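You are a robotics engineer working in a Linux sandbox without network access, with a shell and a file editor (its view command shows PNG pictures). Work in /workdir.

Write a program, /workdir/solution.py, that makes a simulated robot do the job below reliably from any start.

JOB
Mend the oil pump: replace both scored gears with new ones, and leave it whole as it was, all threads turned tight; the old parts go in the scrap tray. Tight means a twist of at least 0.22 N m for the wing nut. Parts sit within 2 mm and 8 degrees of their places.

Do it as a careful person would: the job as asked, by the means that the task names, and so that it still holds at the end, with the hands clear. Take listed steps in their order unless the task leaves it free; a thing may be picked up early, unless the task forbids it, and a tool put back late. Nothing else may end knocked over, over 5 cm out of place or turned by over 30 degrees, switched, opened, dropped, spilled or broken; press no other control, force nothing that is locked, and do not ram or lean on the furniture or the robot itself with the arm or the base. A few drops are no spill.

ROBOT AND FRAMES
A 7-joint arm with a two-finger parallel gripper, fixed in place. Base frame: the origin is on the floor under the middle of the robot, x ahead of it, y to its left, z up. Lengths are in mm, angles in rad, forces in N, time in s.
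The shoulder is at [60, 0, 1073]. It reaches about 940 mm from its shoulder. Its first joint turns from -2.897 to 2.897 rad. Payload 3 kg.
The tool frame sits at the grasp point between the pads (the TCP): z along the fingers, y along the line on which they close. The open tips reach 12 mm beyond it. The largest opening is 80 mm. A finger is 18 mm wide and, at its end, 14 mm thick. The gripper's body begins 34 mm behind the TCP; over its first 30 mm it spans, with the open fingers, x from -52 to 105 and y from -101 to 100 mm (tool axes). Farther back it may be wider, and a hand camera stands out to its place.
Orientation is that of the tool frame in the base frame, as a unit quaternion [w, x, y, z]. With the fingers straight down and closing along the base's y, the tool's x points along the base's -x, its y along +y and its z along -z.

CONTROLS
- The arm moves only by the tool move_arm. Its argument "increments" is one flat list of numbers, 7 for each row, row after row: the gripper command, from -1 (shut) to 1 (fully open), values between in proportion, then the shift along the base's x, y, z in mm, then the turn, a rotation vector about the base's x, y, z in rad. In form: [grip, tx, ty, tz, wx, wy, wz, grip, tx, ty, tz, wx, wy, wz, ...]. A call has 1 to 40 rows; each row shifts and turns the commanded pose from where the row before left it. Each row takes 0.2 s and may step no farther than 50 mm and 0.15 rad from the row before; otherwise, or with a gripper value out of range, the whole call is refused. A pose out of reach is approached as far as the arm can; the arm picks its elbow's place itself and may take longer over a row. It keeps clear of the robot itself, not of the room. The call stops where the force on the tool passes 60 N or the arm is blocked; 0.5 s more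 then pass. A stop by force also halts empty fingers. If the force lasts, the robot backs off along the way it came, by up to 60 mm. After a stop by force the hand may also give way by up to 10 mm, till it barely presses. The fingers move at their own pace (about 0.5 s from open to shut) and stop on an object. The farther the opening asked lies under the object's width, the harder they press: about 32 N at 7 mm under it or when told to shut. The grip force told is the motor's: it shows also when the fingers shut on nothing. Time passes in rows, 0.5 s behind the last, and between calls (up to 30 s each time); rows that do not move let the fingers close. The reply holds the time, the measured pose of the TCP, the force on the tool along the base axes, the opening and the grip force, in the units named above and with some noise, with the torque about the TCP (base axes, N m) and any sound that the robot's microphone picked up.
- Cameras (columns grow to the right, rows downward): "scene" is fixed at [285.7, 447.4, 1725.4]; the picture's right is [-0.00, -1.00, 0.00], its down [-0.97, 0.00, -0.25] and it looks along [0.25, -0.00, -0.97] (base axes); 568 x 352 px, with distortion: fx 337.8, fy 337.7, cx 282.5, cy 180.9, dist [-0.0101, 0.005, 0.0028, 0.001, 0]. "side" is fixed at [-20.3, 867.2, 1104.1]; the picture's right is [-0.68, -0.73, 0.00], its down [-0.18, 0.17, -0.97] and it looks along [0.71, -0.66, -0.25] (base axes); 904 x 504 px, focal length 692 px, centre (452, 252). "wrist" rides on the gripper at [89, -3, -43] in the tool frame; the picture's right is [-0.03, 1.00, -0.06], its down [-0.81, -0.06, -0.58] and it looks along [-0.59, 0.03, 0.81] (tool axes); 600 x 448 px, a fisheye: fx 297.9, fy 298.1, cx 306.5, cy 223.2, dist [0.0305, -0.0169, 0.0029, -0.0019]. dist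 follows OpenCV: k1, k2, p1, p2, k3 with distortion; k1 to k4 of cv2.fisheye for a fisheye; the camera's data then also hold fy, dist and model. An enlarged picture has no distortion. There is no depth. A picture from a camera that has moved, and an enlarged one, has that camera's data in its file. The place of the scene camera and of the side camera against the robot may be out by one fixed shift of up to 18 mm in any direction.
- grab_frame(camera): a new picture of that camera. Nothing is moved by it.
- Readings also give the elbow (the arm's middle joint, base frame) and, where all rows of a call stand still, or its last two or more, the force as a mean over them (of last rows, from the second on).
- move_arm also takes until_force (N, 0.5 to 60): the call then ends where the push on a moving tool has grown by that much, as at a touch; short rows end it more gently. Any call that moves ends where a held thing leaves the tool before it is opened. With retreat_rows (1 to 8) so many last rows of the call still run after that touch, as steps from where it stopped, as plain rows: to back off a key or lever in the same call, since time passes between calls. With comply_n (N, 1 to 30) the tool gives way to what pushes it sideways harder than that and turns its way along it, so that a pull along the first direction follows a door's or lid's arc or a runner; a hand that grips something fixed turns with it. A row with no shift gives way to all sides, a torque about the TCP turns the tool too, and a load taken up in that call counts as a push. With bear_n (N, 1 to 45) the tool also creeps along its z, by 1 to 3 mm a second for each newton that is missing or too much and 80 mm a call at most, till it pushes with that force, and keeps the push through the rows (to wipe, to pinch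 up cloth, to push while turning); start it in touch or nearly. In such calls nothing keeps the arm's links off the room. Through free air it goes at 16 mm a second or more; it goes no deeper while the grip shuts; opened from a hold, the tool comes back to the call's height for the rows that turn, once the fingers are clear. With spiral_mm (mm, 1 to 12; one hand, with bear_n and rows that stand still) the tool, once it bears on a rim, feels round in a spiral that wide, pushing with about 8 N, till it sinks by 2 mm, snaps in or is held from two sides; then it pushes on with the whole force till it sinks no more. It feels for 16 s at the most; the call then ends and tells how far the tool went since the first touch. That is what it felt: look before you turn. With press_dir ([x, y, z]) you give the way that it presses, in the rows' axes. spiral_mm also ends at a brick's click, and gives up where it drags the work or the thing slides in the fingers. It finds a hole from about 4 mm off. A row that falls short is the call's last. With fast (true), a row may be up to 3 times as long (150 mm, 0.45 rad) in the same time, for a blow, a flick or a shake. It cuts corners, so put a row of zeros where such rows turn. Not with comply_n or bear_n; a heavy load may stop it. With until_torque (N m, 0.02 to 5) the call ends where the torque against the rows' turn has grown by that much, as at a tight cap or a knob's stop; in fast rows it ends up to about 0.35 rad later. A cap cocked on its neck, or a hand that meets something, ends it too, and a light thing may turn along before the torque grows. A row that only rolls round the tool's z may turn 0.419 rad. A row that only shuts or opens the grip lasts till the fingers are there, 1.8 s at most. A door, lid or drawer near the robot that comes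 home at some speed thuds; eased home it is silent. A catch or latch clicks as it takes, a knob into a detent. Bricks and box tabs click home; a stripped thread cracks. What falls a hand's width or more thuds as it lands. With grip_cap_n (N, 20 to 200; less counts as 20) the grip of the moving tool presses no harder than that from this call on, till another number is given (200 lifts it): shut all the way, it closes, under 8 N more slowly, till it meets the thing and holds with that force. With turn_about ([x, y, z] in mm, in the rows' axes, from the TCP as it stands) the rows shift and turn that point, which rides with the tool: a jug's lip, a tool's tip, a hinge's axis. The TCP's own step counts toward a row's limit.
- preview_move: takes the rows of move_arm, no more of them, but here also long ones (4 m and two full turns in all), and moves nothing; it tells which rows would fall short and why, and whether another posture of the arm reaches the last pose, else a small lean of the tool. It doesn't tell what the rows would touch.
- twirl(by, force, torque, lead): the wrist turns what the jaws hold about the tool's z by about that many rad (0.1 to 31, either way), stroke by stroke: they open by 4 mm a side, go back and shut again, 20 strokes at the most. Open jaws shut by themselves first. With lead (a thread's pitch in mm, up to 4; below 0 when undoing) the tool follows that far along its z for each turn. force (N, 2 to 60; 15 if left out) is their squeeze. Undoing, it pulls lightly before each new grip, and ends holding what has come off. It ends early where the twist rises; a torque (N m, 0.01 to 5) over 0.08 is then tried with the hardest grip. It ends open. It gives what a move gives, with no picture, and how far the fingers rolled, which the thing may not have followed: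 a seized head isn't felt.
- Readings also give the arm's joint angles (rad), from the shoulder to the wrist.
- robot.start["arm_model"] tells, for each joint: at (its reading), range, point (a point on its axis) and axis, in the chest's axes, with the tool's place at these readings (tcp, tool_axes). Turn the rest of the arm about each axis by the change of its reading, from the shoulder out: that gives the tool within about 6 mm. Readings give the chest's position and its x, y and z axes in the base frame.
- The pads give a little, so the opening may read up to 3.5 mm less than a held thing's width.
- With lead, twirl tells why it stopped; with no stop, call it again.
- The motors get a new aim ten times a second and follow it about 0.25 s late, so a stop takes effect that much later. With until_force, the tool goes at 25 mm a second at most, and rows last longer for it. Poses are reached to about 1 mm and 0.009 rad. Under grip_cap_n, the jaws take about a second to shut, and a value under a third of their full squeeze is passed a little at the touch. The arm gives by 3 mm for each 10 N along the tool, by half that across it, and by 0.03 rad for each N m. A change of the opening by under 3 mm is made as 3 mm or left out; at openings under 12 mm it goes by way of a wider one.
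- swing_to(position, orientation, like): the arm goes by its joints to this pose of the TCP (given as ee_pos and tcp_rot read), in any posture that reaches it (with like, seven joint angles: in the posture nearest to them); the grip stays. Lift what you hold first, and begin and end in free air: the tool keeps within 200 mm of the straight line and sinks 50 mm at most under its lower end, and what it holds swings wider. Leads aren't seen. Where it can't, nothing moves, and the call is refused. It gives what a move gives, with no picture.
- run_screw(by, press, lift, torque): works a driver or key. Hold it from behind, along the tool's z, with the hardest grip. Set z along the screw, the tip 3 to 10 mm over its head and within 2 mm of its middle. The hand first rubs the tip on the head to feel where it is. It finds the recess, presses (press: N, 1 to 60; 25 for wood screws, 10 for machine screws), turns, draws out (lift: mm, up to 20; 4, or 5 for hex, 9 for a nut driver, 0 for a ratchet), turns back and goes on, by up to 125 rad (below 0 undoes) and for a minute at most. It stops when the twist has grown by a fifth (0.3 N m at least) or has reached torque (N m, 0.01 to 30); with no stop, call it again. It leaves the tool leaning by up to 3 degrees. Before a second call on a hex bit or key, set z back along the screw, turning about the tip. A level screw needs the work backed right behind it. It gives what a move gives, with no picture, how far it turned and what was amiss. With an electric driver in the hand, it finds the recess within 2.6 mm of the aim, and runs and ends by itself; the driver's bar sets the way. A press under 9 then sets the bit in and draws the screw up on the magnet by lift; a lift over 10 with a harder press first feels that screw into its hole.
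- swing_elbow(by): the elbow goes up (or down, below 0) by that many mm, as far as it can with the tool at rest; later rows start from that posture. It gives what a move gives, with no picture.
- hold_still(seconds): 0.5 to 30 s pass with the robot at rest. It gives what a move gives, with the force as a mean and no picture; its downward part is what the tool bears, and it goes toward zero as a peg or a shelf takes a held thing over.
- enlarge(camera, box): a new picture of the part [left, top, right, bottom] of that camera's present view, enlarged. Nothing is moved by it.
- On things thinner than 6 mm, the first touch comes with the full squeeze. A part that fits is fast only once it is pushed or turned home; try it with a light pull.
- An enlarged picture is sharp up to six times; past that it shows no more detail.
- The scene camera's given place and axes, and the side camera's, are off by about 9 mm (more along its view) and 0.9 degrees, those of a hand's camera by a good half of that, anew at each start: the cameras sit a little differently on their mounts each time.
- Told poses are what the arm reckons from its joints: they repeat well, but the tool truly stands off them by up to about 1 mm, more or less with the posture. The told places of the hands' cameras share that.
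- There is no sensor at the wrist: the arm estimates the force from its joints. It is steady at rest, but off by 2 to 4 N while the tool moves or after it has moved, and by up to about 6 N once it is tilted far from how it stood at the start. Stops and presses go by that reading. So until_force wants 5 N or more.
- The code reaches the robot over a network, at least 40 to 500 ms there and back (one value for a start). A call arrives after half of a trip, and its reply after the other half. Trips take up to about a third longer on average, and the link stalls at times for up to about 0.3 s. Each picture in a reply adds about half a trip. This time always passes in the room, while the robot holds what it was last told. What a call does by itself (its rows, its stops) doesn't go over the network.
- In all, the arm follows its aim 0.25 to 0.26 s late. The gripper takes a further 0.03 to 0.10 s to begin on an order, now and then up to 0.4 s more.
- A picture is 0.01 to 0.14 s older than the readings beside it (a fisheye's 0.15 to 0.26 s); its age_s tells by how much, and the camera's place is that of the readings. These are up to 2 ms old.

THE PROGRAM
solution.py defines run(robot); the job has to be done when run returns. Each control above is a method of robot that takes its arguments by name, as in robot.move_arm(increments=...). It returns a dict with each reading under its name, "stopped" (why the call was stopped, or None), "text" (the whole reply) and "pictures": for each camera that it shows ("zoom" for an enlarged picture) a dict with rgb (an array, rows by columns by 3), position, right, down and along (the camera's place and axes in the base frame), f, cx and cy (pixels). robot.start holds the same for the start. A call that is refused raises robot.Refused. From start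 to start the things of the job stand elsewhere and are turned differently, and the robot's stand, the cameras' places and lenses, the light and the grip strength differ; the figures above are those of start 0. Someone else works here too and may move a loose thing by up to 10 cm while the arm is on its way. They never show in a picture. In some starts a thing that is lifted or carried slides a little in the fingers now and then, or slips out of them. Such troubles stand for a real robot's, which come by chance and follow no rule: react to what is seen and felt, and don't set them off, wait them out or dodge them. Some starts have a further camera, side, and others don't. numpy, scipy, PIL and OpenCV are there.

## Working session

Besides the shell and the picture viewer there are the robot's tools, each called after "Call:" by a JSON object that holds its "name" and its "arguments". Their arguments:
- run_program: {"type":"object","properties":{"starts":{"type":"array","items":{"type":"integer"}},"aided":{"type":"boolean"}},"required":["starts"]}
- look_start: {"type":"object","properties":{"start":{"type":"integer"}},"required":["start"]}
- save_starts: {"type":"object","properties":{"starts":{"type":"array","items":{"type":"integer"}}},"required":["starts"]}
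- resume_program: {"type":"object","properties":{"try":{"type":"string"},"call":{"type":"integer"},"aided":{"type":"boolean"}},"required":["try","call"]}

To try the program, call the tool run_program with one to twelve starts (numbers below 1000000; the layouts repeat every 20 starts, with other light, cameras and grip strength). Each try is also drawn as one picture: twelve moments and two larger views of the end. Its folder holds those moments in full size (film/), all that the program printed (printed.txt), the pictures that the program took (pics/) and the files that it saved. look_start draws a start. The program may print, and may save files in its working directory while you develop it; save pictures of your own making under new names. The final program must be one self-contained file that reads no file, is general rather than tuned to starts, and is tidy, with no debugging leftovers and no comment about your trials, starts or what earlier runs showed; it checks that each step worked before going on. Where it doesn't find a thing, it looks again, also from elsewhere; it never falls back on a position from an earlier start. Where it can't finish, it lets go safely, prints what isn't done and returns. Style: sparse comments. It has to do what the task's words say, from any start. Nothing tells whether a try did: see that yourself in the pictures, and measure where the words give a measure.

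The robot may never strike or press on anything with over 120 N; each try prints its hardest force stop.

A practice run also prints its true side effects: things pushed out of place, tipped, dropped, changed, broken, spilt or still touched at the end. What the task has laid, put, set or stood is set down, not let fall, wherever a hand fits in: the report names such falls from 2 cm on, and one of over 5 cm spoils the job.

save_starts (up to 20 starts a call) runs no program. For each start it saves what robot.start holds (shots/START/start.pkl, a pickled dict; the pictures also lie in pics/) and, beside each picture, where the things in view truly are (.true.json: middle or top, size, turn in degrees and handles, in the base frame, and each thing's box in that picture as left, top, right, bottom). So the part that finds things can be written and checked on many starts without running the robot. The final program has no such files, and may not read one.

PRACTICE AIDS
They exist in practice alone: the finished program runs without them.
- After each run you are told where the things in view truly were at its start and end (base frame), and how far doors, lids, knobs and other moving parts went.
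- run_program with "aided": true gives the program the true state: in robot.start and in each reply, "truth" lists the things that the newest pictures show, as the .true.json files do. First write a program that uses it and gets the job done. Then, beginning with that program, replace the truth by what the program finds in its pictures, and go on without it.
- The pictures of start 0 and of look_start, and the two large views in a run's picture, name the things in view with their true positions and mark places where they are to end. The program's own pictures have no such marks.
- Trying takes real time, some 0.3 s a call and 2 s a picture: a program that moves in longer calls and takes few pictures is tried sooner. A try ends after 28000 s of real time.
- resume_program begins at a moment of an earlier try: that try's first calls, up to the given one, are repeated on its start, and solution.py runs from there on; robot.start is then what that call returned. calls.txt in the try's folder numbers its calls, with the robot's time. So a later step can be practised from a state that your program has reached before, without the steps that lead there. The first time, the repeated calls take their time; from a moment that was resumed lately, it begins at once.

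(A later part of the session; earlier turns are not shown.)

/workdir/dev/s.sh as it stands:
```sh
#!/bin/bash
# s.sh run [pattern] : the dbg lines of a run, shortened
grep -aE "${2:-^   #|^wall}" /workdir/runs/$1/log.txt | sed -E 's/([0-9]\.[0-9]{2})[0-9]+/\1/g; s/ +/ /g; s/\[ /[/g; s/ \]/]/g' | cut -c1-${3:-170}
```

```bash
cd /workdir && cp -r src bak/src015; dev/s.sh 015_start0 'MISHAP|STEP|insert|in hand|twist|wall|laying' 130
```

```text
 # STEP find the pump 0
 # STEP find the new gears 22
 # STEP take off wing nut 1 41
108 t168 prev reaches<choose<laying<<lambda><carry<set_down<park<take_off_nut<attemp ['every row is in reach']
 # laying wing nut 0.0 0.0 1.03 0.66
 # in hand wing nut 0.74 [0.56 0.11 -0.6] [0.03 -0.12 -1.16]
 # STEP take off wing nut 2 122
184 t284 prev reaches<choose<laying<<lambda><carry<set_down<park<take_off_nut<attemp ['every row is in reach']
 # laying wing nut 0.0 0.0 0.50 0.74
 # in hand wing nut 0.7 [0.56 0.28 0.63] [0.64 -0.17 0.3]
 # STEP take off wing nut 3 197
255 t394 prev reaches<choose<laying<<lambda><carry<set_down<park<take_off_nut<attemp ['every row is in reach']
 # laying wing nut 0.0 0.0 0.19 0.64
 # in hand wing nut 0.74 [0.74 0.15 -0.73] [0.72 0. -0.69]
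 # STEP take off the cover 268
286 t435 prev reaches<choose<laying<<lambda><carry<set_down<park<take_off_cover<atte ['every row is in reach']
 # laying cover 0.0 0.0 0.40 0.73
 # in hand cover 0.66 [-0.55 0.22 -0.24] [0.2 -0.38 -0.33]
 # STEP put scored gear 1 in the scrap tray 299
 # in hand scored gear 0.71 [0.48 0.24 -1.47] [-0.31 -0.87 -0.57]
318 t480 prev reaches<choose<laying<<lambda><carry<set_down<scrap_gear<attempt<work ['every row is in reach']
 # laying scored gear 0.0 1.0 0.39 0.92
 # in hand scored gear 0.66 [-0.86 -0.16 0.48] [0.38 1.39 0.46]
 # STEP put scored gear 2 in the scrap tray 333
 # in hand scored gear 0.72 [0.22 -0.02 -0.82] [0.05 -0.95 -0.43]
352 t521 prev reaches<choose<laying<<lambda><carry<set_down<scrap_gear<attempt<work ['every row is in reach']
 # laying scored gear 0.0 1.0 0.31 0.94
 # in hand scored gear 0.68 [0.1 0.08 -0.12] [-0.05 0.23 -0.16]
 # STEP fit new gear 1 367
384 t563 prev reaches<choose<laying<<lambda><carry<set_down<park<insert<fit_gear<att ['every row is in reach']
 # laying new gear 41.0 19.0 0.37 0.51
385 t569 move travel<carry<set_down<park<insert<fit_gear<attempt<work p[441.1,305.8,780.0] F[0.4,-0.2,0.3] Tz0.46 w41.9 q7 -0.75 
386 t569 enla enlarged<look<check_in_hand<carry<set_down<park<insert<fit_gear<attemp {'camera': 'wrist'} 
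 # in hand new gear 0.71 [-0.24 0.06 -0.3] [-0.18 0.55 -0.17]
387 t571 move move<set_down<park<insert<fit_gear<attempt<work p[440.8,305.9,779.3] F[0.0,-0.6,0.8] Tz0.25 w41.9 q7 -0.75 
388 t573 move move<touch_down<set_down<park<insert<fit_gear<attempt<work p[441.1,306.3,765.0] F[-0.1,0.8,0.2] Tz0.09 w41.9 q7 -0.7
389 t575 move move<touch_down<set_down<park<insert<fit_gear<attempt<work p[441.4,305.3,762.2] F[0.2,-0.5,2.7] Tz0.12 w41.9 q7 -0.7
390 t576 move grip<release<set_down<park<insert<fit_gear<attempt<work p[441.3,305.3,762.2] F[0.0,-0.3,2.7] Tz0.13 w51.9 q7 -0.76 
391 t578 move move<release<set_down<park<insert<fit_gear<attempt<work p[435.0,296.7,792.0] F[-0.3,1.4,1.6] Tz-0.11 w51.9 q7 -0.74 
409 t598 prev reaches<choose<plan<carry<insert<fit_gear<attempt<work ['every row is in reach']
410 t603 move travel<carry<insert<fit_gear<attempt<work p[602.8,356.4,869.5] F[-0.7,-0.4,0.3] Tz0.09 w11.9 q7 -0.13 
411 t603 enla enlarged<look<check_in_hand<carry<insert<fit_gear<attempt<work {'camera': 'wrist'} 
 # in hand new gear 0.74 [0.32 0.07 -0.41] [0. 0.52 -0.32]
412 t605 move move<settle<insert<fit_gear<attempt<work p[602.7,355.8,857.1] F[-0.1,-0.2,-0.1] Tz0.01 w11.9 q7 -0.13 
413 t605 move correct<settle<insert<fit_gear<attempt<work p[603.5,355.8,858.0] F[0.2,0.1,-0.4] Tz0.03 w11.9 q7 -0.13 
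414 t609 move move<touch_down<insert<fit_gear<attempt<work p[603.3,356.1,820.5] F[-0.5,1.1,0.1] Tz0.2 w11.9 q7 -0.13 {'until_force
415 t610 move move<touch_down<insert<fit_gear<attempt<work p[603.5,356.3,818.5] F[-0.1,-0.1,2.5] Tz0.17 w11.9 q7 -0.13 {'until_for
 # insert new gear 0.73
416 t612 move grip<release<insert<fit_gear<attempt<work p[603.5,356.3,818.4] F[0.0,0.1,2.4] Tz0.17 w21.9 q7 -0.13 
417 t613 move move<release<insert<fit_gear<attempt<work p[603.0,356.0,850.4] F[-0.5,-0.4,0.0] Tz-0.28 w21.9 q7 -0.12 
 # STEP fit new gear 2 423
439 t636 prev reaches<choose<plan<carry<insert<fit_gear<attempt<work ['every row is in reach']
440 t641 move travel<carry<insert<fit_gear<attempt<work p[627.0,328.2,870.4] F[-0.1,0.7,0.2] Tz0.22 w11.8 q7 -1.04 
441 t641 enla enlarged<look<check_in_hand<carry<insert<fit_gear<attempt<work {'camera': 'wrist'} 
 # in hand new gear 0.33 [1.54 15.51 16.11] [-0.32 -10.68 -15.93]
 # in hand new gear 0.29 [7.24 12.03 9.77] [0.78 -14.76 -10.36]
442 t644 move move<settle<insert<fit_gear<attempt<work p[626.4,328.0,857.7] F[0.8,-0.4,-0.7] Tz0.04 w11.8 q7 -1.05 
443 t644 move correct<settle<insert<fit_gear<attempt<work p[627.0,327.9,858.3] F[0.6,0.1,-1.2] Tz0.11 w11.8 q7 -1.06 
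444 t645 move correct<settle<insert<fit_gear<attempt<work p[626.7,327.9,859.0] F[0.6,0.0,-0.9] Tz0.09 w11.8 q7 -1.05 
445 t646 move correct<settle<insert<fit_gear<attempt<work p[627.0,328.2,858.5] F[0.5,0.0,-0.4] Tz0.13 w11.8 q7 -1.05 
446 t649 move move<touch_down<insert<fit_gear<attempt<work p[627.0,328.9,820.9] F[-1.9,1.2,0.3] Tz0.23 w11.8 q7 -1.04 {'until_forc
447 t651 move move<touch_down<insert<fit_gear<attempt<work p[627.0,329.0,818.9] F[-2.5,0.7,1.8] Tz0.17 w11.8 q7 -1.04 {'until_forc
 # insert new gear 0.73
448 t652 move grip<release<insert<fit_gear<attempt<work p[627.0,329.0,819.0] F[-2.0,0.7,1.5] Tz0.17 w21.8 q7 -1.04 
449 t654 move move<release<insert<fit_gear<attempt<work p[626.7,328.6,850.9] F[0.1,0.5,0.8] Tz-0.07 w21.8 q7 -1.05 
 # STEP put the cover back 455
471 t679 prev reaches<choose<plan<carry<insert<fit_cover<attempt<work ['every row is in reach']
472 t684 move travel<carry<insert<fit_cover<attempt<work p[614.9,341.6,867.1] F[0.0,0.6,0.3] Tz0.22 w23.6 q7 -1.63 
473 t684 enla enlarged<look<check_in_hand<carry<insert<fit_cover<attempt<work {'camera': 'wrist'} 
 # in hand cover 0.67 [-0.18 0.22 -0.86] [-0.22 -0.3 0.05]
474 t686 move move<settle<insert<fit_cover<attempt<work p[615.5,342.0,854.7] F[0.3,0.8,-0.7] Tz-0.02 w23.6 q7 -1.62 
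475 t688 move move<touch_down<insert<fit_cover<attempt<work p[615.4,341.6,827.1] F[-0.6,-0.4,0.6] Tz0.17 w23.6 q7 -1.62 {'until_fo
476 t690 move move<touch_down<insert<fit_cover<attempt<work p[615.5,341.7,825.5] F[-1.2,-0.4,1.8] Tz-0.01 w23.6 q7 -1.62 {'until_f
 # insert cover 0.41
477 t692 move grip<release<insert<fit_cover<attempt<work p[615.5,341.7,825.5] F[-0.4,0.2,0.9] Tz0.09 w33.5 q7 -1.62 
478 t693 move move<release<insert<fit_cover<attempt<work p[615.4,341.3,857.3] F[1.3,0.7,0.9] Tz-0.16 w33.5 q7 -1.62 
 # STEP fit and tighten wing nut 1 484
505 t721 prev reaches<choose<plan<carry<insert<fit_nut<attempt<work ['every row is in reach']
506 t726 move travel<carry<insert<fit_nut<attempt<work p[557.5,358.3,858.9] F[1.1,0.6,-1.0] Tz0.14 w14.7 q7 -0.07 
507 t726 enla enlarged<look<check_in_hand<carry<insert<fit_nut<attempt<work {'camera': 'wrist'} 
 # in hand wing nut 0.71 [0.16 -0.27 -0.47] [-0.09 0.26 1.08]
508 t727 move move<settle<insert<fit_nut<attempt<work p[557.7,359.2,847.0] F[-0.6,-0.5,1.0] Tz-0.09 w14.7 q7 -0.08 
509 t728 move correct<settle<insert<fit_nut<attempt<work p[557.8,357.9,846.7] F[-0.5,0.3,1.1] Tz-0.08 w14.7 q7 -0.08 
510 t729 move correct<settle<insert<fit_nut<attempt<work p[557.6,358.7,847.0] F[-0.2,-0.1,1.1] Tz0.0 w14.7 q7 -0.08 
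511 t730 move move<touch_down<insert<fit_nut<attempt<work p[557.4,358.7,841.2] F[-3.2,-2.4,11.2] Tz-0.01 w14.7 q7 -0.08 {'until_fo
512 t733 move move<touch_down<insert<fit_nut<attempt<work p[557.2,358.1,833.1] F[0.5,0.7,1.6] Tz0.01 w14.7 q7 -0.08 {'until_force'
 # insert wing nut -1.32
513 t734 move grip<release<insert<fit_nut<attempt<work p[557.3,358.1,833.1] F[0.8,0.8,1.3] Tz0.01 w24.8 q7 -0.08 
514 t736 move move<release<insert<fit_nut<attempt<work p[557.4,359.0,865.0] F[-0.1,-0.1,1.2] Tz-0.07 w24.8 q7 -0.08 
574 t840 move mean_twist<tighten<fit_nut<attempt<work p[557.2,358.2,826.1] F[-2.2,0.4,2.1] Tz0.21 w14.7 q7 0.63 
575 t840 move mean_twist<tighten<fit_nut<attempt<work p[557.2,358.2,826.1] F[-2.2,0.4,1.9] Tz0.2 w14.7 q7 0.63 
576 t841 move mean_twist<tighten<fit_nut<attempt<work p[557.2,358.2,826.1] F[-2.2,0.4,2.3] Tz0.21 w14.7 q7 0.63 
577 t842 move mean_twist<tighten<fit_nut<attempt<work p[557.2,358.2,826.1] F[-2.2,0.3,2.1] Tz0.19 w14.7 q7 0.63 
578 t843 move mean_twist<tighten<fit_nut<attempt<work p[557.2,358.2,826.1] F[-2.1,0.5,2.0] Tz0.21 w14.7 q7 0.63 
 # twist 0.11 0.09 14.7
580 t845 move mean_twist<tighten<fit_nut<attempt<work p[557.2,358.2,826.1] F[-3.7,-1.1,2.1] Tz-0.09 w14.7 q7 0.74 
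581 t846 move mean_twist<tighten<fit_nut<attempt<work p[557.2,358.2,826.1] F[-3.8,-1.1,2.0] Tz-0.09 w14.7 q7 0.74 
582 t846 move mean_twist<tighten<fit_nut<attempt<work p[557.2,358.2,826.1] F[-3.7,-1.0,2.0] Tz-0.09 w14.7 q7 0.74 
583 t847 move mean_twist<tighten<fit_nut<attempt<work p[557.2,358.2,826.1] F[-3.6,-1.0,2.0] Tz-0.1 w14.7 q7 0.74 
584 t848 move mean_twist<tighten<fit_nut<attempt<work p[557.2,358.2,826.1] F[-3.7,-1.0,1.9] Tz-0.09 w14.7 q7 0.74 
 # twist -0.18 0.09 14.7
590 t860 move mean_twist<tighten<fit_nut<attempt<work p[557.1,358.1,826.2] F[0.5,-0.4,0.8] Tz-0.11 w14.8 q7 -0.34 
591 t861 move mean_twist<tighten<fit_nut<attempt<work p[557.1,358.1,826.2] F[0.6,-0.4,0.6] Tz-0.1 w14.8 q7 -0.34 
592 t862 move mean_twist<tighten<fit_nut<attempt<work p[557.1,358.1,826.2] F[0.9,-0.8,0.4] Tz0.16 w14.8 q7 -0.34 
593 t862 move mean_twist<tighten<fit_nut<attempt<work p[557.1,358.2,826.2] F[1.0,-0.6,0.2] Tz0.19 w14.8 q7 -0.34 
594 t863 move mean_twist<tighten<fit_nut<attempt<work p[557.1,358.1,826.2] F[1.0,-0.2,0.7] Tz0.14 w14.8 q7 -0.34 
 # twist -0.03 0.08 14.8
600 t870 move mean_twist<tighten<fit_nut<attempt<work p[557.5,358.6,826.4] F[1.4,1.0,0.6] Tz0.21 w15.1 q7 -0.19 
601 t871 move mean_twist<tighten<fit_nut<attempt<work p[557.5,358.6,826.4] F[1.4,1.0,0.6] Tz0.17 w15.1 q7 -0.19 
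602 t872 move mean_twist<tighten<fit_nut<attempt<work p[557.5,358.6,826.4] F[1.3,0.3,0.5] Tz0.23 w15.1 q7 -0.19 
603 t873 move mean_twist<tighten<fit_nut<attempt<work p[557.5,358.6,826.4] F[1.6,0.3,0.5] Tz0.22 w15.1 q7 -0.19 
604 t873 move mean_twist<tighten<fit_nut<attempt<work p[557.5,358.6,826.4] F[1.9,0.8,0.6] Tz0.41 w15.1 q7 -0.19 
 # twist 0.14 0.1 15.1
606 t875 move mean_twist<tighten<fit_nut<attempt<work p[557.4,358.4,826.3] F[0.4,-0.2,1.3] Tz0.02 w15.5 q7 -0.08 
607 t876 move mean_twist<tighten<fit_nut<attempt<work p[557.4,358.5,826.3] F[0.6,0.6,1.2] Tz0.11 w15.5 q7 -0.08 
608 t877 move mean_twist<tighten<fit_nut<attempt<work p[557.4,358.5,826.3] F[0.1,0.2,1.4] Tz0.05 w15.5 q7 -0.08 
609 t878 move mean_twist<tighten<fit_nut<attempt<work p[557.4,358.4,826.3] F[0.8,0.3,0.9] Tz0.27 w15.5 q7 -0.08 
610 t878 move mean_twist<tighten<fit_nut<attempt<work p[557.4,358.5,826.3] F[1.0,0.2,0.8] Tz0.26 w15.5 q7 -0.08 
 # twist 0.04 0.1 15.5
616 t886 move mean_twist<tighten<fit_nut<attempt<work p[557.7,358.3,826.7] F[1.1,1.0,1.9] Tz-0.08 w15.5 q7 0.31 
617 t887 move mean_twist<tighten<fit_nut<attempt<work p[557.7,358.3,826.7] F[0.9,0.3,1.8] Tz0.01 w15.5 q7 0.31 
618 t888 move mean_twist<tighten<fit_nut<attempt<work p[557.7,358.3,826.7] F[1.2,0.2,1.8] Tz0.04 w15.5 q7 0.30 
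619 t888 move mean_twist<tighten<fit_nut<attempt<work p[557.7,358.3,826.7] F[1.0,-0.2,2.0] Tz-0.06 w15.5 q7 0.30 
620 t889 move mean_twist<tighten<fit_nut<attempt<work p[557.7,358.3,826.7] F[1.0,0.1,2.0] Tz0.0 w15.5 q7 0.30 
 # twist -0.12 0.10 15.5
626 t900 move mean_twist<tighten<fit_nut<attempt<work p[557.1,358.2,826.5] F[-0.2,0.7,2.5] Tz0.06 w15.5 q7 -2.42 
627 t901 move mean_twist<tighten<fit_nut<attempt<work p[557.1,358.2,826.5] F[-0.5,1.0,2.9] Tz0.0 w15.5 q7 -2.42 
628 t902 move mean_twist<tighten<fit_nut<attempt<work p[557.1,358.2,826.5] F[-0.9,0.2,2.8] Tz-0.12 w15.5 q7 -2.42 
629 t903 move mean_twist<tighten<fit_nut<attempt<work p[557.1,358.2,826.5] F[-0.7,0.5,3.2] Tz-0.11 w15.5 q7 -2.42 
630 t904 move mean_twist<tighten<fit_nut<attempt<work p[557.1,358.2,826.5] F[-0.6,1.0,2.8] Tz0.0 w15.5 q7 -2.42 
 # twist -0.14 0.11 15.5
636 t910 move mean_twist<tighten<fit_nut<attempt<work p[557.7,358.2,826.9] F[1.7,0.1,0.8] Tz-0.08 w15.4 q7 -2.34 
637 t911 move mean_twist<tighten<fit_nut<attempt<work p[557.7,358.2,826.9] F[2.0,0.4,1.1] Tz-0.06 w15.4 q7 -2.35 
638 t912 move mean_twist<tighten<fit_nut<attempt<work p[557.7,358.2,826.9] F[1.1,-0.5,1.6] Tz0.11 w15.4 q7 -2.35 
639 t913 move mean_twist<tighten<fit_nut<attempt<work p[557.7,358.2,826.9] F[1.9,-0.3,1.0] Tz-0.05 w15.4 q7 -2.35 
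640 t914 move mean_twist<tighten<fit_nut<attempt<work p[557.7,358.2,826.9] F[1.7,0.1,0.9] Tz-0.06 w15.4 q7 -2.35 
 # twist -0.13 0.10 15.4
646 t920 move mean_twist<tighten<fit_nut<attempt<work p[557.6,358.3,826.9] F[1.6,1.0,1.4] Tz0.03 w15.4 q7 -2.30 
647 t921 move mean_twist<tighten<fit_nut<attempt<work p[557.6,358.3,826.9] F[0.9,-0.1,1.3] Tz0.08 w15.4 q7 -2.30 
648 t922 move mean_twist<tighten<fit_nut<attempt<work p[557.6,358.3,826.9] F[1.0,0.0,1.4] Tz0.07 w15.4 q7 -2.30 
649 t923 move mean_twist<tighten<fit_nut<attempt<work p[557.6,358.3,826.9] F[1.6,0.5,1.2] Tz0.08 w15.4 q7 -2.30 
650 t924 move mean_twist<tighten<fit_nut<attempt<work p[557.6,358.3,826.9] F[1.0,-0.1,1.3] Tz0.14 w15.4 q7 -2.30 
 # twist -0.01 0.09 15.4
656 t930 move mean_twist<tighten<fit_nut<attempt<work p[557.7,358.0,826.8] F[2.3,0.2,1.8] Tz-0.03 w15.4 q7 -2.27 
657 t931 move mean_twist<tighten<fit_nut<attempt<work p[557.7,358.0,826.8] F[2.1,-0.2,1.8] Tz0.23 w15.4 q7 -2.27 
658 t932 move mean_twist<tighten<fit_nut<attempt<work p[557.7,358.0,826.8] F[2.3,0.1,1.7] Tz0.02 w15.4 q7 -2.27 
659 t933 move mean_twist<tighten<fit_nut<attempt<work p[557.7,358.0,826.8] F[2.5,-0.4,1.7] Tz0.21 w15.4 q7 -2.27 
660 t934 move mean_twist<tighten<fit_nut<attempt<work p[557.7,358.0,826.8] F[2.7,0.5,1.6] Tz0.11 w15.4 q7 -2.28 
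 # twist -0.00 0.10 15.4
666 t940 move mean_twist<tighten<fit_nut<attempt<work p[557.5,358.2,826.8] F[1.2,0.7,1.4] Tz-0.11 w15.4 q7 -2.20 
667 t941 move mean_twist<tighten<fit_nut<attempt<work p[557.5,358.2,826.8] F[0.9,-0.1,2.0] Tz-0.17 w15.4 q7 -2.20 
668 t942 move mean_twist<tighten<fit_nut<attempt<work p[557.5,358.2,826.8] F[1.7,0.7,1.5] Tz0.06 w15.4 q7 -2.20 
669 t943 move mean_twist<tighten<fit_nut<attempt<work p[557.5,358.2,826.8] F[1.5,0.6,1.4] Tz0.01 w15.4 q7 -2.20 
670 t944 move mean_twist<tighten<fit_nut<attempt<work p[557.5,358.2,826.8] F[1.8,0.4,1.4] Tz0.06 w15.4 q7 -2.20 
 # twist -0.14 0.11 15.4
676 t950 move mean_twist<tighten<fit_nut<attempt<work p[557.7,358.2,826.4] F[0.1,-0.3,1.8] Tz0.1 w15.4 q7 -2.15 
677 t951 move mean_twist<tighten<fit_nut<attempt<work p[557.7,358.2,826.4] F[0.4,-0.2,1.9] Tz0.16 w15.4 q7 -2.15 
678 t952 move mean_twist<tighten<fit_nut<attempt<work p[557.7,358.1,826.4] F[0.4,-0.3,1.9] Tz0.19 w15.4 q7 -2.15 
679 t953 move mean_twist<tighten<fit_nut<attempt<work p[557.7,358.2,826.4] F[1.0,0.0,1.8] Tz0.11 w15.4 q7 -2.15 
680 t953 move mean_twist<tighten<fit_nut<attempt<work p[557.7,358.1,826.4] F[1.3,0.5,1.7] Tz0.08 w15.4 q7 -2.15 
 # twist 0.02 0.10 15.4
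686 t960 move mean_twist<tighten<fit_nut<attempt<work p[557.1,358.5,826.7] F[-1.3,1.2,2.1] Tz-0.1 w15.4 q7 -2.12 
687 t961 move mean_twist<tighten<fit_nut<attempt<work p[557.1,358.5,826.7] F[-1.2,1.3,2.2] Tz-0.07 w15.4 q7 -2.12 
< truncated lines 165-446 >
...tempt<work p[650.4,372.5,826.4] F[1.9,-0.4,-0.2] Tz-0.06 w15.4 q7 -2.20 
1266 t1651 move mean_twist<tighten<fit_nut<attempt<work p[650.4,372.5,826.4] F[2.8,0.4,0.0] Tz0.03 w15.4 q7 -2.20 
1267 t1652 move mean_twist<tighten<fit_nut<attempt<work p[650.4,372.5,826.4] F[1.2,-0.5,0.2] Tz-0.14 w15.4 q7 -2.20 
 # twist -0.18 0.12 15.4
1273 t1659 move mean_twist<tighten<fit_nut<attempt<work p[650.5,372.6,826.3] F[3.8,1.3,2.7] Tz0.0 w15.5 q7 -2.15 
1274 t1660 move mean_twist<tighten<fit_nut<attempt<work p[650.5,372.6,826.3] F[4.2,1.2,2.7] Tz0.01 w15.5 q7 -2.15 
1275 t1661 move mean_twist<tighten<fit_nut<attempt<work p[650.5,372.6,826.3] F[4.1,1.0,2.4] Tz0.02 w15.5 q7 -2.15 
1276 t1662 move mean_twist<tighten<fit_nut<attempt<work p[650.5,372.6,826.3] F[4.3,1.2,2.5] Tz0.09 w15.5 q7 -2.15 
1277 t1662 move mean_twist<tighten<fit_nut<attempt<work p[650.5,372.6,826.3] F[2.7,0.2,3.4] Tz-0.08 w15.5 q7 -2.15 
 # twist -0.10 0.11 15.5
1284 t1670 move mean_twist<tighten<fit_nut<attempt<work p[650.4,372.6,826.7] F[1.8,0.0,2.2] Tz-0.08 w15.4 q7 -2.07 
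1285 t1671 move mean_twist<tighten<fit_nut<attempt<work p[650.4,372.6,826.7] F[2.7,0.8,1.7] Tz-0.06 w15.4 q7 -2.07 
1286 t1672 move mean_twist<tighten<fit_nut<attempt<work p[650.4,372.6,826.7] F[3.7,1.2,1.5] Tz-0.04 w15.4 q7 -2.07 
1287 t1672 move mean_twist<tighten<fit_nut<attempt<work p[650.4,372.6,826.7] F[3.0,0.5,1.9] Tz-0.04 w15.4 q7 -2.07 
1288 t1673 move mean_twist<tighten<fit_nut<attempt<work p[650.4,372.6,826.7] F[3.5,0.9,1.6] Tz0.0 w15.4 q7 -2.07 
 # twist -0.15 0.10 15.4
1294 t1680 move mean_twist<tighten<fit_nut<attempt<work p[650.2,372.7,826.3] F[1.9,1.6,2.5] Tz0.01 w15.4 q7 -2.04 
1295 t1681 move mean_twist<tighten<fit_nut<attempt<work p[650.2,372.7,826.3] F[1.8,1.3,2.3] Tz0.02 w15.4 q7 -2.05 
1296 t1682 move mean_twist<tighten<fit_nut<attempt<work p[650.1,372.6,826.3] F[1.0,0.1,3.5] Tz0.1 w15.4 q7 -2.05 
1297 t1682 move mean_twist<tighten<fit_nut<attempt<work p[650.1,372.7,826.3] F[3.0,2.4,2.0] Tz0.12 w15.4 q7 -2.05 
1298 t1683 move mean_twist<tighten<fit_nut<attempt<work p[650.1,372.7,826.3] F[0.7,0.1,3.6] Tz0.05 w15.4 q7 -2.05 
 # twist -0.04 0.10 15.4
1304 t1690 move mean_twist<tighten<fit_nut<attempt<work p[650.3,372.6,826.2] F[2.3,2.1,1.7] Tz-0.13 w15.4 q7 -2.01 
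1305 t1691 move mean_twist<tighten<fit_nut<attempt<work p[650.2,372.6,826.2] F[0.3,0.5,2.2] Tz-0.04 w15.4 q7 -2.01 
1306 t1692 move mean_twist<tighten<fit_nut<attempt<work p[650.2,372.6,826.2] F[2.7,2.4,1.8] Tz0.0 w15.4 q7 -2.01 
1307 t1692 move mean_twist<tighten<fit_nut<attempt<work p[650.2,372.6,826.2] F[0.1,0.0,2.9] Tz-0.02 w15.4 q7 -2.01 
1308 t1693 move mean_twist<tighten<fit_nut<attempt<work p[650.2,372.6,826.2] F[1.8,1.5,1.7] Tz-0.03 w15.4 q7 -2.02 
 # twist -0.15 0.10 15.4
1314 t1700 move mean_twist<tighten<fit_nut<attempt<work p[650.4,372.5,826.7] F[-0.8,-0.7,2.0] Tz0.14 w15.4 q7 -1.98 
1315 t1701 move mean_twist<tighten<fit_nut<attempt<work p[650.4,372.5,826.7] F[1.0,0.7,2.0] Tz0.02 w15.4 q7 -1.98 
1316 t1702 move mean_twist<tighten<fit_nut<attempt<work p[650.3,372.5,826.7] F[0.8,0.5,2.1] Tz0.22 w15.4 q7 -1.98 
1317 t1702 move mean_twist<tighten<fit_nut<attempt<work p[650.3,372.5,826.7] F[-0.1,-0.2,1.9] Tz0.24 w15.4 q7 -1.98 
1318 t1703 move mean_twist<tighten<fit_nut<attempt<work p[650.3,372.5,826.7] F[0.8,0.4,2.3] Tz0.01 w15.4 q7 -1.98 
 # twist 0.01 0.11 15.4
1324 t1710 move mean_twist<tighten<fit_nut<attempt<work p[650.5,372.5,826.7] F[2.3,-0.1,0.7] Tz-0.26 w15.4 q7 -1.96 
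1325 t1711 move mean_twist<tighten<fit_nut<attempt<work p[650.5,372.5,826.7] F[2.3,-0.2,0.5] Tz-0.27 w15.4 q7 -1.96 
1326 t1712 move mean_twist<tighten<fit_nut<attempt<work p[650.5,372.5,826.7] F[5.0,2.1,-0.9] Tz-0.06 w15.4 q7 -1.96 
1327 t1712 move mean_twist<tighten<fit_nut<attempt<work p[650.5,372.5,826.7] F[1.8,-1.2,0.7] Tz-0.18 w15.4 q7 -1.96 
1328 t1713 move mean_twist<tighten<fit_nut<attempt<work p[650.5,372.5,826.7] F[2.4,-0.6,-0.7] Tz-0.03 w15.4 q7 -1.96 
 # twist -0.27 0.11 15.4
1334 t1720 move mean_twist<tighten<fit_nut<attempt<work p[650.3,372.7,826.9] F[2.3,0.9,1.9] Tz0.08 w15.5 q7 -1.92 
1335 t1721 move mean_twist<tighten<fit_nut<attempt<work p[650.3,372.7,826.9] F[0.3,-1.1,1.9] Tz0.14 w15.5 q7 -1.92 
1336 t1722 move mean_twist<tighten<fit_nut<attempt<work p[650.3,372.7,826.9] F[0.7,-1.5,3.6] Tz0.08 w15.5 q7 -1.93 
1337 t1722 move mean_twist<tighten<fit_nut<attempt<work p[650.3,372.7,826.9] F[0.8,-1.7,3.5] Tz0.11 w15.5 q7 -1.93 
1338 t1723 move mean_twist<tighten<fit_nut<attempt<work p[650.3,372.7,826.9] F[0.5,-1.6,3.8] Tz0.08 w15.5 q7 -1.93 
 # twist -0.02 0.12 15.5
1347 t1732 move mean_twist<tighten<fit_nut<attempt<work p[649.9,372.7,826.6] F[0.8,-1.2,3.3] Tz-0.03 w15.5 q7 -1.90 
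1348 t1733 move mean_twist<tighten<fit_nut<attempt<work p[649.9,372.7,826.6] F[2.7,0.7,1.7] Tz-0.04 w15.5 q7 -1.90 
1349 t1734 move mean_twist<tighten<fit_nut<attempt<work p[649.9,372.7,826.6] F[1.7,-0.6,1.7] Tz0.12 w15.5 q7 -1.90 
1350 t1735 move mean_twist<tighten<fit_nut<attempt<work p[649.9,372.7,826.6] F[0.3,-2.1,2.7] Tz0.12 w15.5 q7 -1.90 
1351 t1736 move mean_twist<tighten<fit_nut<attempt<work p[649.9,372.7,826.6] F[0.4,-1.6,2.1] Tz0.13 w15.5 q7 -1.90 
 # twist -0.05 0.11 15.5
1357 t1742 move mean_twist<tighten<fit_nut<attempt<work p[650.3,372.5,826.3] F[0.5,0.7,2.9] Tz-0.23 w15.4 q7 -1.89 
1358 t1743 move mean_twist<tighten<fit_nut<attempt<work p[650.3,372.5,826.3] F[-0.6,-1.1,3.4] Tz-0.12 w15.4 q7 -1.89 
1359 t1744 move mean_twist<tighten<fit_nut<attempt<work p[650.3,372.5,826.4] F[1.5,1.3,1.8] Tz0.01 w15.4 q7 -1.89 
1360 t1745 move mean_twist<tighten<fit_nut<attempt<work p[650.3,372.5,826.4] F[2.7,2.4,1.7] Tz-0.13 w15.4 q7 -1.89 
1361 t1746 move mean_twist<tighten<fit_nut<attempt<work p[650.3,372.5,826.4] F[-0.2,0.1,3.6] Tz-0.18 w15.4 q7 -1.89 
 # twist -0.24 0.11 15.4
1367 t1752 move mean_twist<tighten<fit_nut<attempt<work p[650.1,372.6,826.4] F[2.5,1.6,1.0] Tz-0.15 w15.4 q7 -1.86 
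1368 t1753 move mean_twist<tighten<fit_nut<attempt<work p[650.1,372.6,826.4] F[-0.4,-1.5,2.9] Tz0.02 w15.4 q7 -1.86 
1369 t1754 move mean_twist<tighten<fit_nut<attempt<work p[650.0,372.6,826.4] F[1.3,0.7,0.9] Tz0.14 w15.4 q7 -1.86 
1370 t1755 move mean_twist<tighten<fit_nut<attempt<work p[650.0,372.6,826.4] F[1.4,0.4,2.3] Tz-0.11 w15.4 q7 -1.86 
1371 t1756 move mean_twist<tighten<fit_nut<attempt<work p[650.0,372.6,826.4] F[1.3,0.5,1.0] Tz0.14 w15.4 q7 -1.86 
 # twist -0.10 0.11 15.4
1377 t1762 move mean_twist<tighten<fit_nut<attempt<work p[650.4,372.7,826.4] F[2.1,1.3,2.1] Tz-0.02 w15.5 q7 -1.83 
1378 t1763 move mean_twist<tighten<fit_nut<attempt<work p[650.3,372.7,826.4] F[-0.8,-1.3,3.9] Tz0.09 w15.4 q7 -1.83 
1379 t1764 move mean_twist<tighten<fit_nut<attempt<work p[650.3,372.7,826.4] F[-0.3,-0.8,2.7] Tz0.18 w15.4 q7 -1.84 
1380 t1765 move mean_twist<tighten<fit_nut<attempt<work p[650.3,372.7,826.5] F[3.2,2.5,2.1] Tz0.05 w15.4 q7 -1.84 
1381 t1766 move mean_twist<tighten<fit_nut<attempt<work p[650.3,372.7,826.5] F[0.5,0.0,3.4] Tz0.01 w15.4 q7 -1.84 
 # twist -0.05 0.11 15.4
1387 t1773 move mean_twist<tighten<fit_nut<attempt<work p[650.2,372.5,826.7] F[1.5,2.4,1.1] Tz-0.01 w15.4 q7 -1.80 
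1388 t1773 move mean_twist<tighten<fit_nut<attempt<work p[650.2,372.5,826.7] F[1.2,2.4,1.1] Tz-0.02 w15.4 q7 -1.81 
1389 t1774 move mean_twist<tighten<fit_nut<attempt<work p[650.2,372.5,826.7] F[-1.1,-0.2,3.1] Tz0.07 w15.4 q7 -1.81 
1390 t1775 move mean_twist<tighten<fit_nut<attempt<work p[650.2,372.5,826.7] F[1.0,2.0,1.1] Tz0.16 w15.4 q7 -1.81 
1391 t1776 move mean_twist<tighten<fit_nut<attempt<work p[650.2,372.5,826.8] F[2.1,3.1,1.2] Tz0.04 w15.4 q7 -1.81 
 # twist -0.07 0.12 15.4
1397 t1783 move mean_twist<tighten<fit_nut<attempt<work p[650.4,372.6,826.7] F[0.2,-0.1,3.6] Tz-0.03 w15.4 q7 -1.78 
1398 t1784 move mean_twist<tighten<fit_nut<attempt<work p[650.4,372.7,826.7] F[0.9,0.5,2.2] Tz0.16 w15.4 q7 -1.78 
1399 t1785 move mean_twist<tighten<fit_nut<attempt<work p[650.4,372.7,826.7] F[2.0,1.0,2.3] Tz0.01 w15.4 q7 -1.78 
1400 t1785 move mean_twist<tighten<fit_nut<attempt<work p[650.4,372.7,826.7] F[-0.2,-0.5,2.5] Tz0.2 w15.4 q7 -1.78 
1401 t1786 move mean_twist<tighten<fit_nut<attempt<work p[650.3,372.7,826.7] F[3.1,2.3,2.1] Tz0.06 w15.4 q7 -1.78 
 # twist -0.03 0.11 15.4
1407 t1793 move mean_twist<tighten<fit_nut<attempt<work p[650.1,372.5,826.3] F[0.9,-1.1,1.0] Tz0.09 w15.4 q7 -1.75 
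1408 t1794 move mean_twist<tighten<fit_nut<attempt<work p[650.1,372.5,826.3] F[1.9,-0.8,1.3] Tz0.0 w15.4 q7 -1.75 
1409 t1795 move mean_twist<tighten<fit_nut<attempt<work p[650.1,372.5,826.3] F[2.8,0.0,0.8] Tz0.22 w15.4 q7 -1.76 
1410 t1795 move mean_twist<tighten<fit_nut<attempt<work p[650.1,372.5,826.3] F[2.3,-0.3,0.8] Tz0.12 w15.4 q7 -1.76 
1411 t1796 move mean_twist<tighten<fit_nut<attempt<work p[650.1,372.5,826.3] F[2.3,-0.7,0.9] Tz0.25 w15.4 q7 -1.76 
 # twist 0.02 0.11 15.4
1417 t1803 move mean_twist<tighten<fit_nut<attempt<work p[650.4,372.5,826.3] F[2.2,1.2,1.6] Tz-0.01 w15.4 q7 -1.73 
1418 t1804 move mean_twist<tighten<fit_nut<attempt<work p[650.4,372.5,826.3] F[1.3,0.0,1.9] Tz0.25 w15.4 q7 -1.73 
1419 t1805 move mean_twist<tighten<fit_nut<attempt<work p[650.4,372.5,826.3] F[0.7,-0.8,3.1] Tz0.03 w15.4 q7 -1.73 
1420 t1805 move mean_twist<tighten<fit_nut<attempt<work p[650.4,372.5,826.3] F[0.6,-0.7,3.1] Tz0.1 w15.4 q7 -1.73 
1421 t1806 move mean_twist<tighten<fit_nut<attempt<work p[650.4,372.5,826.3] F[1.1,-0.3,2.0] Tz0.2 w15.4 q7 -1.73 
 # twist 0.00 0.11 15.4
1427 t1813 move mean_twist<tighten<fit_nut<attempt<work p[650.1,372.5,826.7] F[0.5,-0.6,3.4] Tz0.05 w15.5 q7 -1.70 
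1428 t1814 move mean_twist<tighten<fit_nut<attempt<work p[650.1,372.5,826.7] F[1.5,0.4,2.9] Tz0.03 w15.5 q7 -1.71 
1429 t1815 move mean_twist<tighten<fit_nut<attempt<work p[650.1,372.5,826.7] F[2.9,1.8,1.7] Tz-0.06 w15.5 q7 -1.71 
1430 t1815 move mean_twist<tighten<fit_nut<attempt<work p[650.1,372.5,826.7] F[3.2,2.2,1.8] Tz-0.04 w15.5 q7 -1.71 
1431 t1816 move mean_twist<tighten<fit_nut<attempt<work p[650.1,372.5,826.7] F[1.5,1.2,1.9] Tz0.13 w15.5 q7 -1.71 
 # twist -0.09 0.11 15.5
1437 t1823 move mean_twist<tighten<fit_nut<attempt<work p[650.3,372.4,826.6] F[-1.5,-0.3,2.3] Tz-0.19 w15.4 q7 -1.68 
1438 t1824 move mean_twist<tighten<fit_nut<attempt<work p[650.3,372.4,826.6] F[-0.7,-0.4,2.6] Tz-0.03 w15.4 q7 -1.68 
1439 t1824 move mean_twist<tighten<fit_nut<attempt<work p[650.3,372.4,826.6] F[0.5,0.7,1.7] Tz-0.09 w15.4 q7 -1.68 
1440 t1825 move mean_twist<tighten<fit_nut<attempt<work p[650.3,372.5,826.6] F[0.6,0.8,1.5] Tz-0.03 w15.4 q7 -1.68 
1441 t1826 move mean_twist<tighten<fit_nut<attempt<work p[650.3,372.4,826.6] F[-0.5,0.3,1.5] Tz-0.07 w15.4 q7 -1.68 
 # twist -0.19 0.11 15.4
1447 t1833 move mean_twist<tighten<fit_nut<attempt<work p[650.3,372.6,827.4] F[3.4,-0.6,1.6] Tz-0.03 w15.3 q7 -1.66 
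1448 t1834 move mean_twist<tighten<fit_nut<attempt<work p[650.3,372.6,827.4] F[2.8,-1.4,1.8] Tz-0.11 w15.3 q7 -1.66 
1449 t1834 move mean_twist<tighten<fit_nut<attempt<work p[650.3,372.6,827.4] F[3.3,-1.2,2.3] Tz0.0 w15.3 q7 -1.66 
1450 t1835 move mean_twist<tighten<fit_nut<attempt<work p[650.3,372.6,827.5] F[4.0,-0.5,1.5] Tz0.03 w15.2 q7 -1.66 
1451 t1836 move mean_twist<tighten<fit_nut<attempt<work p[650.3,372.6,827.5] F[2.4,-2.1,3.5] Tz-0.01 w15.2 q7 -1.66 
 # twist -0.13 0.11 15.2
1462 t1847 move mean_twist<tighten<fit_nut<attempt<work p[650.5,372.3,826.5] F[1.9,-1.6,2.5] Tz-0.12 w15.5 q7 -1.60 
1463 t1848 move mean_twist<tighten<fit_nut<attempt<work p[650.5,372.3,826.5] F[4.4,0.4,0.9] Tz-0.05 w15.5 q7 -1.60 
1464 t1849 move mean_twist<tighten<fit_nut<attempt<work p[650.5,372.3,826.5] F[2.0,-1.9,2.5] Tz-0.08 w15.5 q7 -1.60 
1465 t1850 move mean_twist<tighten<fit_nut<attempt<work p[650.5,372.3,826.5] F[2.6,-1.2,0.8] Tz-0.1 w15.5 q7 -1.60 
1466 t1850 move mean_twist<tighten<fit_nut<attempt<work p[650.5,372.3,826.5] F[2.3,-1.8,2.2] Tz-0.05 w15.4 q7 -1.60 
 # twist -0.18 0.10 15.4
1472 t1857 move mean_twist<tighten<fit_nut<attempt<work p[650.3,372.6,826.6] F[0.4,1.0,1.3] Tz0.23 w15.5 q7 -1.56 
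1473 t1858 move mean_twist<tighten<fit_nut<attempt<work p[650.3,372.6,826.6] F[-1.3,-0.3,2.1] Tz0.15 w15.5 q7 -1.56 
1474 t1859 move mean_twist<tighten<fit_nut<attempt<work p[650.3,372.6,826.5] F[0.5,1.7,0.6] Tz0.13 w15.5 q7 -1.56 
1475 t1859 move mean_twist<tighten<fit_nut<attempt<work p[650.3,372.6,826.5] F[-0.8,-0.3,2.3] Tz0.25 w15.5 q7 -1.56 
1476 t1860 move mean_twist<tighten<fit_nut<attempt<work p[650.3,372.6,826.5] F[-1.4,0.3,0.6] Tz0.13 w15.5 q7 -1.56 
 # twist 0.07 0.10 15.5
1482 t1867 move mean_twist<tighten<fit_nut<attempt<work p[650.2,372.6,826.6] F[3.8,0.5,1.9] Tz0.02 w15.5 q7 -1.54 
1483 t1868 move mean_twist<tighten<fit_nut<attempt<work p[650.3,372.6,826.6] F[1.0,-1.4,2.0] Tz-0.03 w15.5 q7 -1.55 
1484 t1869 move mean_twist<tighten<fit_nut<attempt<work p[650.2,372.6,826.6] F[2.8,0.0,2.0] Tz0.04 w15.4 q7 -1.55 
1485 t1870 move mean_twist<tighten<fit_nut<attempt<work p[650.2,372.6,826.6] F[1.9,-1.9,3.6] Tz0.13 w15.4 q7 -1.55 
1486 t1870 move mean_twist<tighten<fit_nut<attempt<work p[650.2,372.6,826.6] F[2.3,-0.7,1.9] Tz0.0 w15.4 q7 -1.55 
 # twist -0.07 0.10 15.4
1492 t1877 move mean_twist<tighten<fit_nut<attempt<work p[650.3,372.4,826.7] F[1.3,-0.6,1.7] Tz0.09 w15.4 q7 -1.51 
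1493 t1878 move mean_twist<tighten<fit_nut<attempt<work p[650.3,372.4,826.7] F[2.2,-0.1,0.8] Tz0.16 w15.4 q7 -1.51 
1494 t1879 move mean_twist<tighten<fit_nut<attempt<work p[650.3,372.4,826.7] F[0.4,-1.8,2.3] Tz0.0 w15.4 q7 -1.51 
1495 t1880 move mean_twist<tighten<fit_nut<attempt<work p[650.3,372.4,826.7] F[2.8,0.2,0.7] Tz0.18 w15.4 q7 -1.51 
1496 t1880 move mean_twist<tighten<fit_nut<attempt<work p[650.3,372.4,826.7] F[1.1,-1.5,1.9] Tz0.09 w15.4 q7 -1.51 
 # twist -0.00 0.10 15.4
1502 t1887 move mean_twist<tighten<fit_nut<attempt<work p[650.3,372.6,826.2] F[-0.2,-2.5,3.5] Tz0.37 w15.5 q7 -1.48 
1503 t1888 move mean_twist<tighten<fit_nut<attempt<work p[650.3,372.6,826.2] F[1.8,-0.3,1.7] Tz0.22 w15.5 q7 -1.48 
1504 t1889 move mean_twist<tighten<fit_nut<attempt<work p[650.3,372.6,826.2] F[-1.2,-2.6,3.2] Tz0.35 w15.5 q7 -1.48 
1505 t1890 move mean_twist<tighten<fit_nut<attempt<work p[650.3,372.6,826.2] F[2.4,-0.5,1.6] Tz0.36 w15.5 q7 -1.48 
1506 t1890 move mean_twist<tighten<fit_nut<attempt<work p[650.3,372.6,826.2] F[-1.2,-2.9,3.1] Tz0.34 w15.5 q7 -1.48 
 # twist 0.21 0.11 15.5
1508 t1892 move mean_twist<tighten<fit_nut<attempt<work p[650.3,372.6,826.2] F[1.2,-2.0,2.6] Tz1.3 w16.1 q7 -1.40 
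1509 t1893 move mean_twist<tighten<fit_nut<attempt<work p[650.3,372.6,826.2] F[-1.7,-0.8,2.7] Tz1.03 w16.1 q7 -1.39 
1510 t1894 move mean_twist<tighten<fit_nut<attempt<work p[650.3,372.6,826.2] F[1.7,0.4,2.2] Tz0.86 w16.1 q7 -1.39 
1511 t1894 move mean_twist<tighten<fit_nut<attempt<work p[650.3,372.6,826.2] F[0.5,-0.7,3.9] Tz1.02 w16.1 q7 -1.39 
1512 t1895 move mean_twist<tighten<fit_nut<attempt<work p[650.3,372.6,826.2] F[-0.1,-1.2,4.0] Tz1.17 w15.9 q7 -1.39 
 # twist 0.96 0.11 15.9
 # STEP see that scored gear 1 is still in the tray 1519
 # STEP see that scored gear 2 is still in the tray 1527
wall 2116 cpu 43
```

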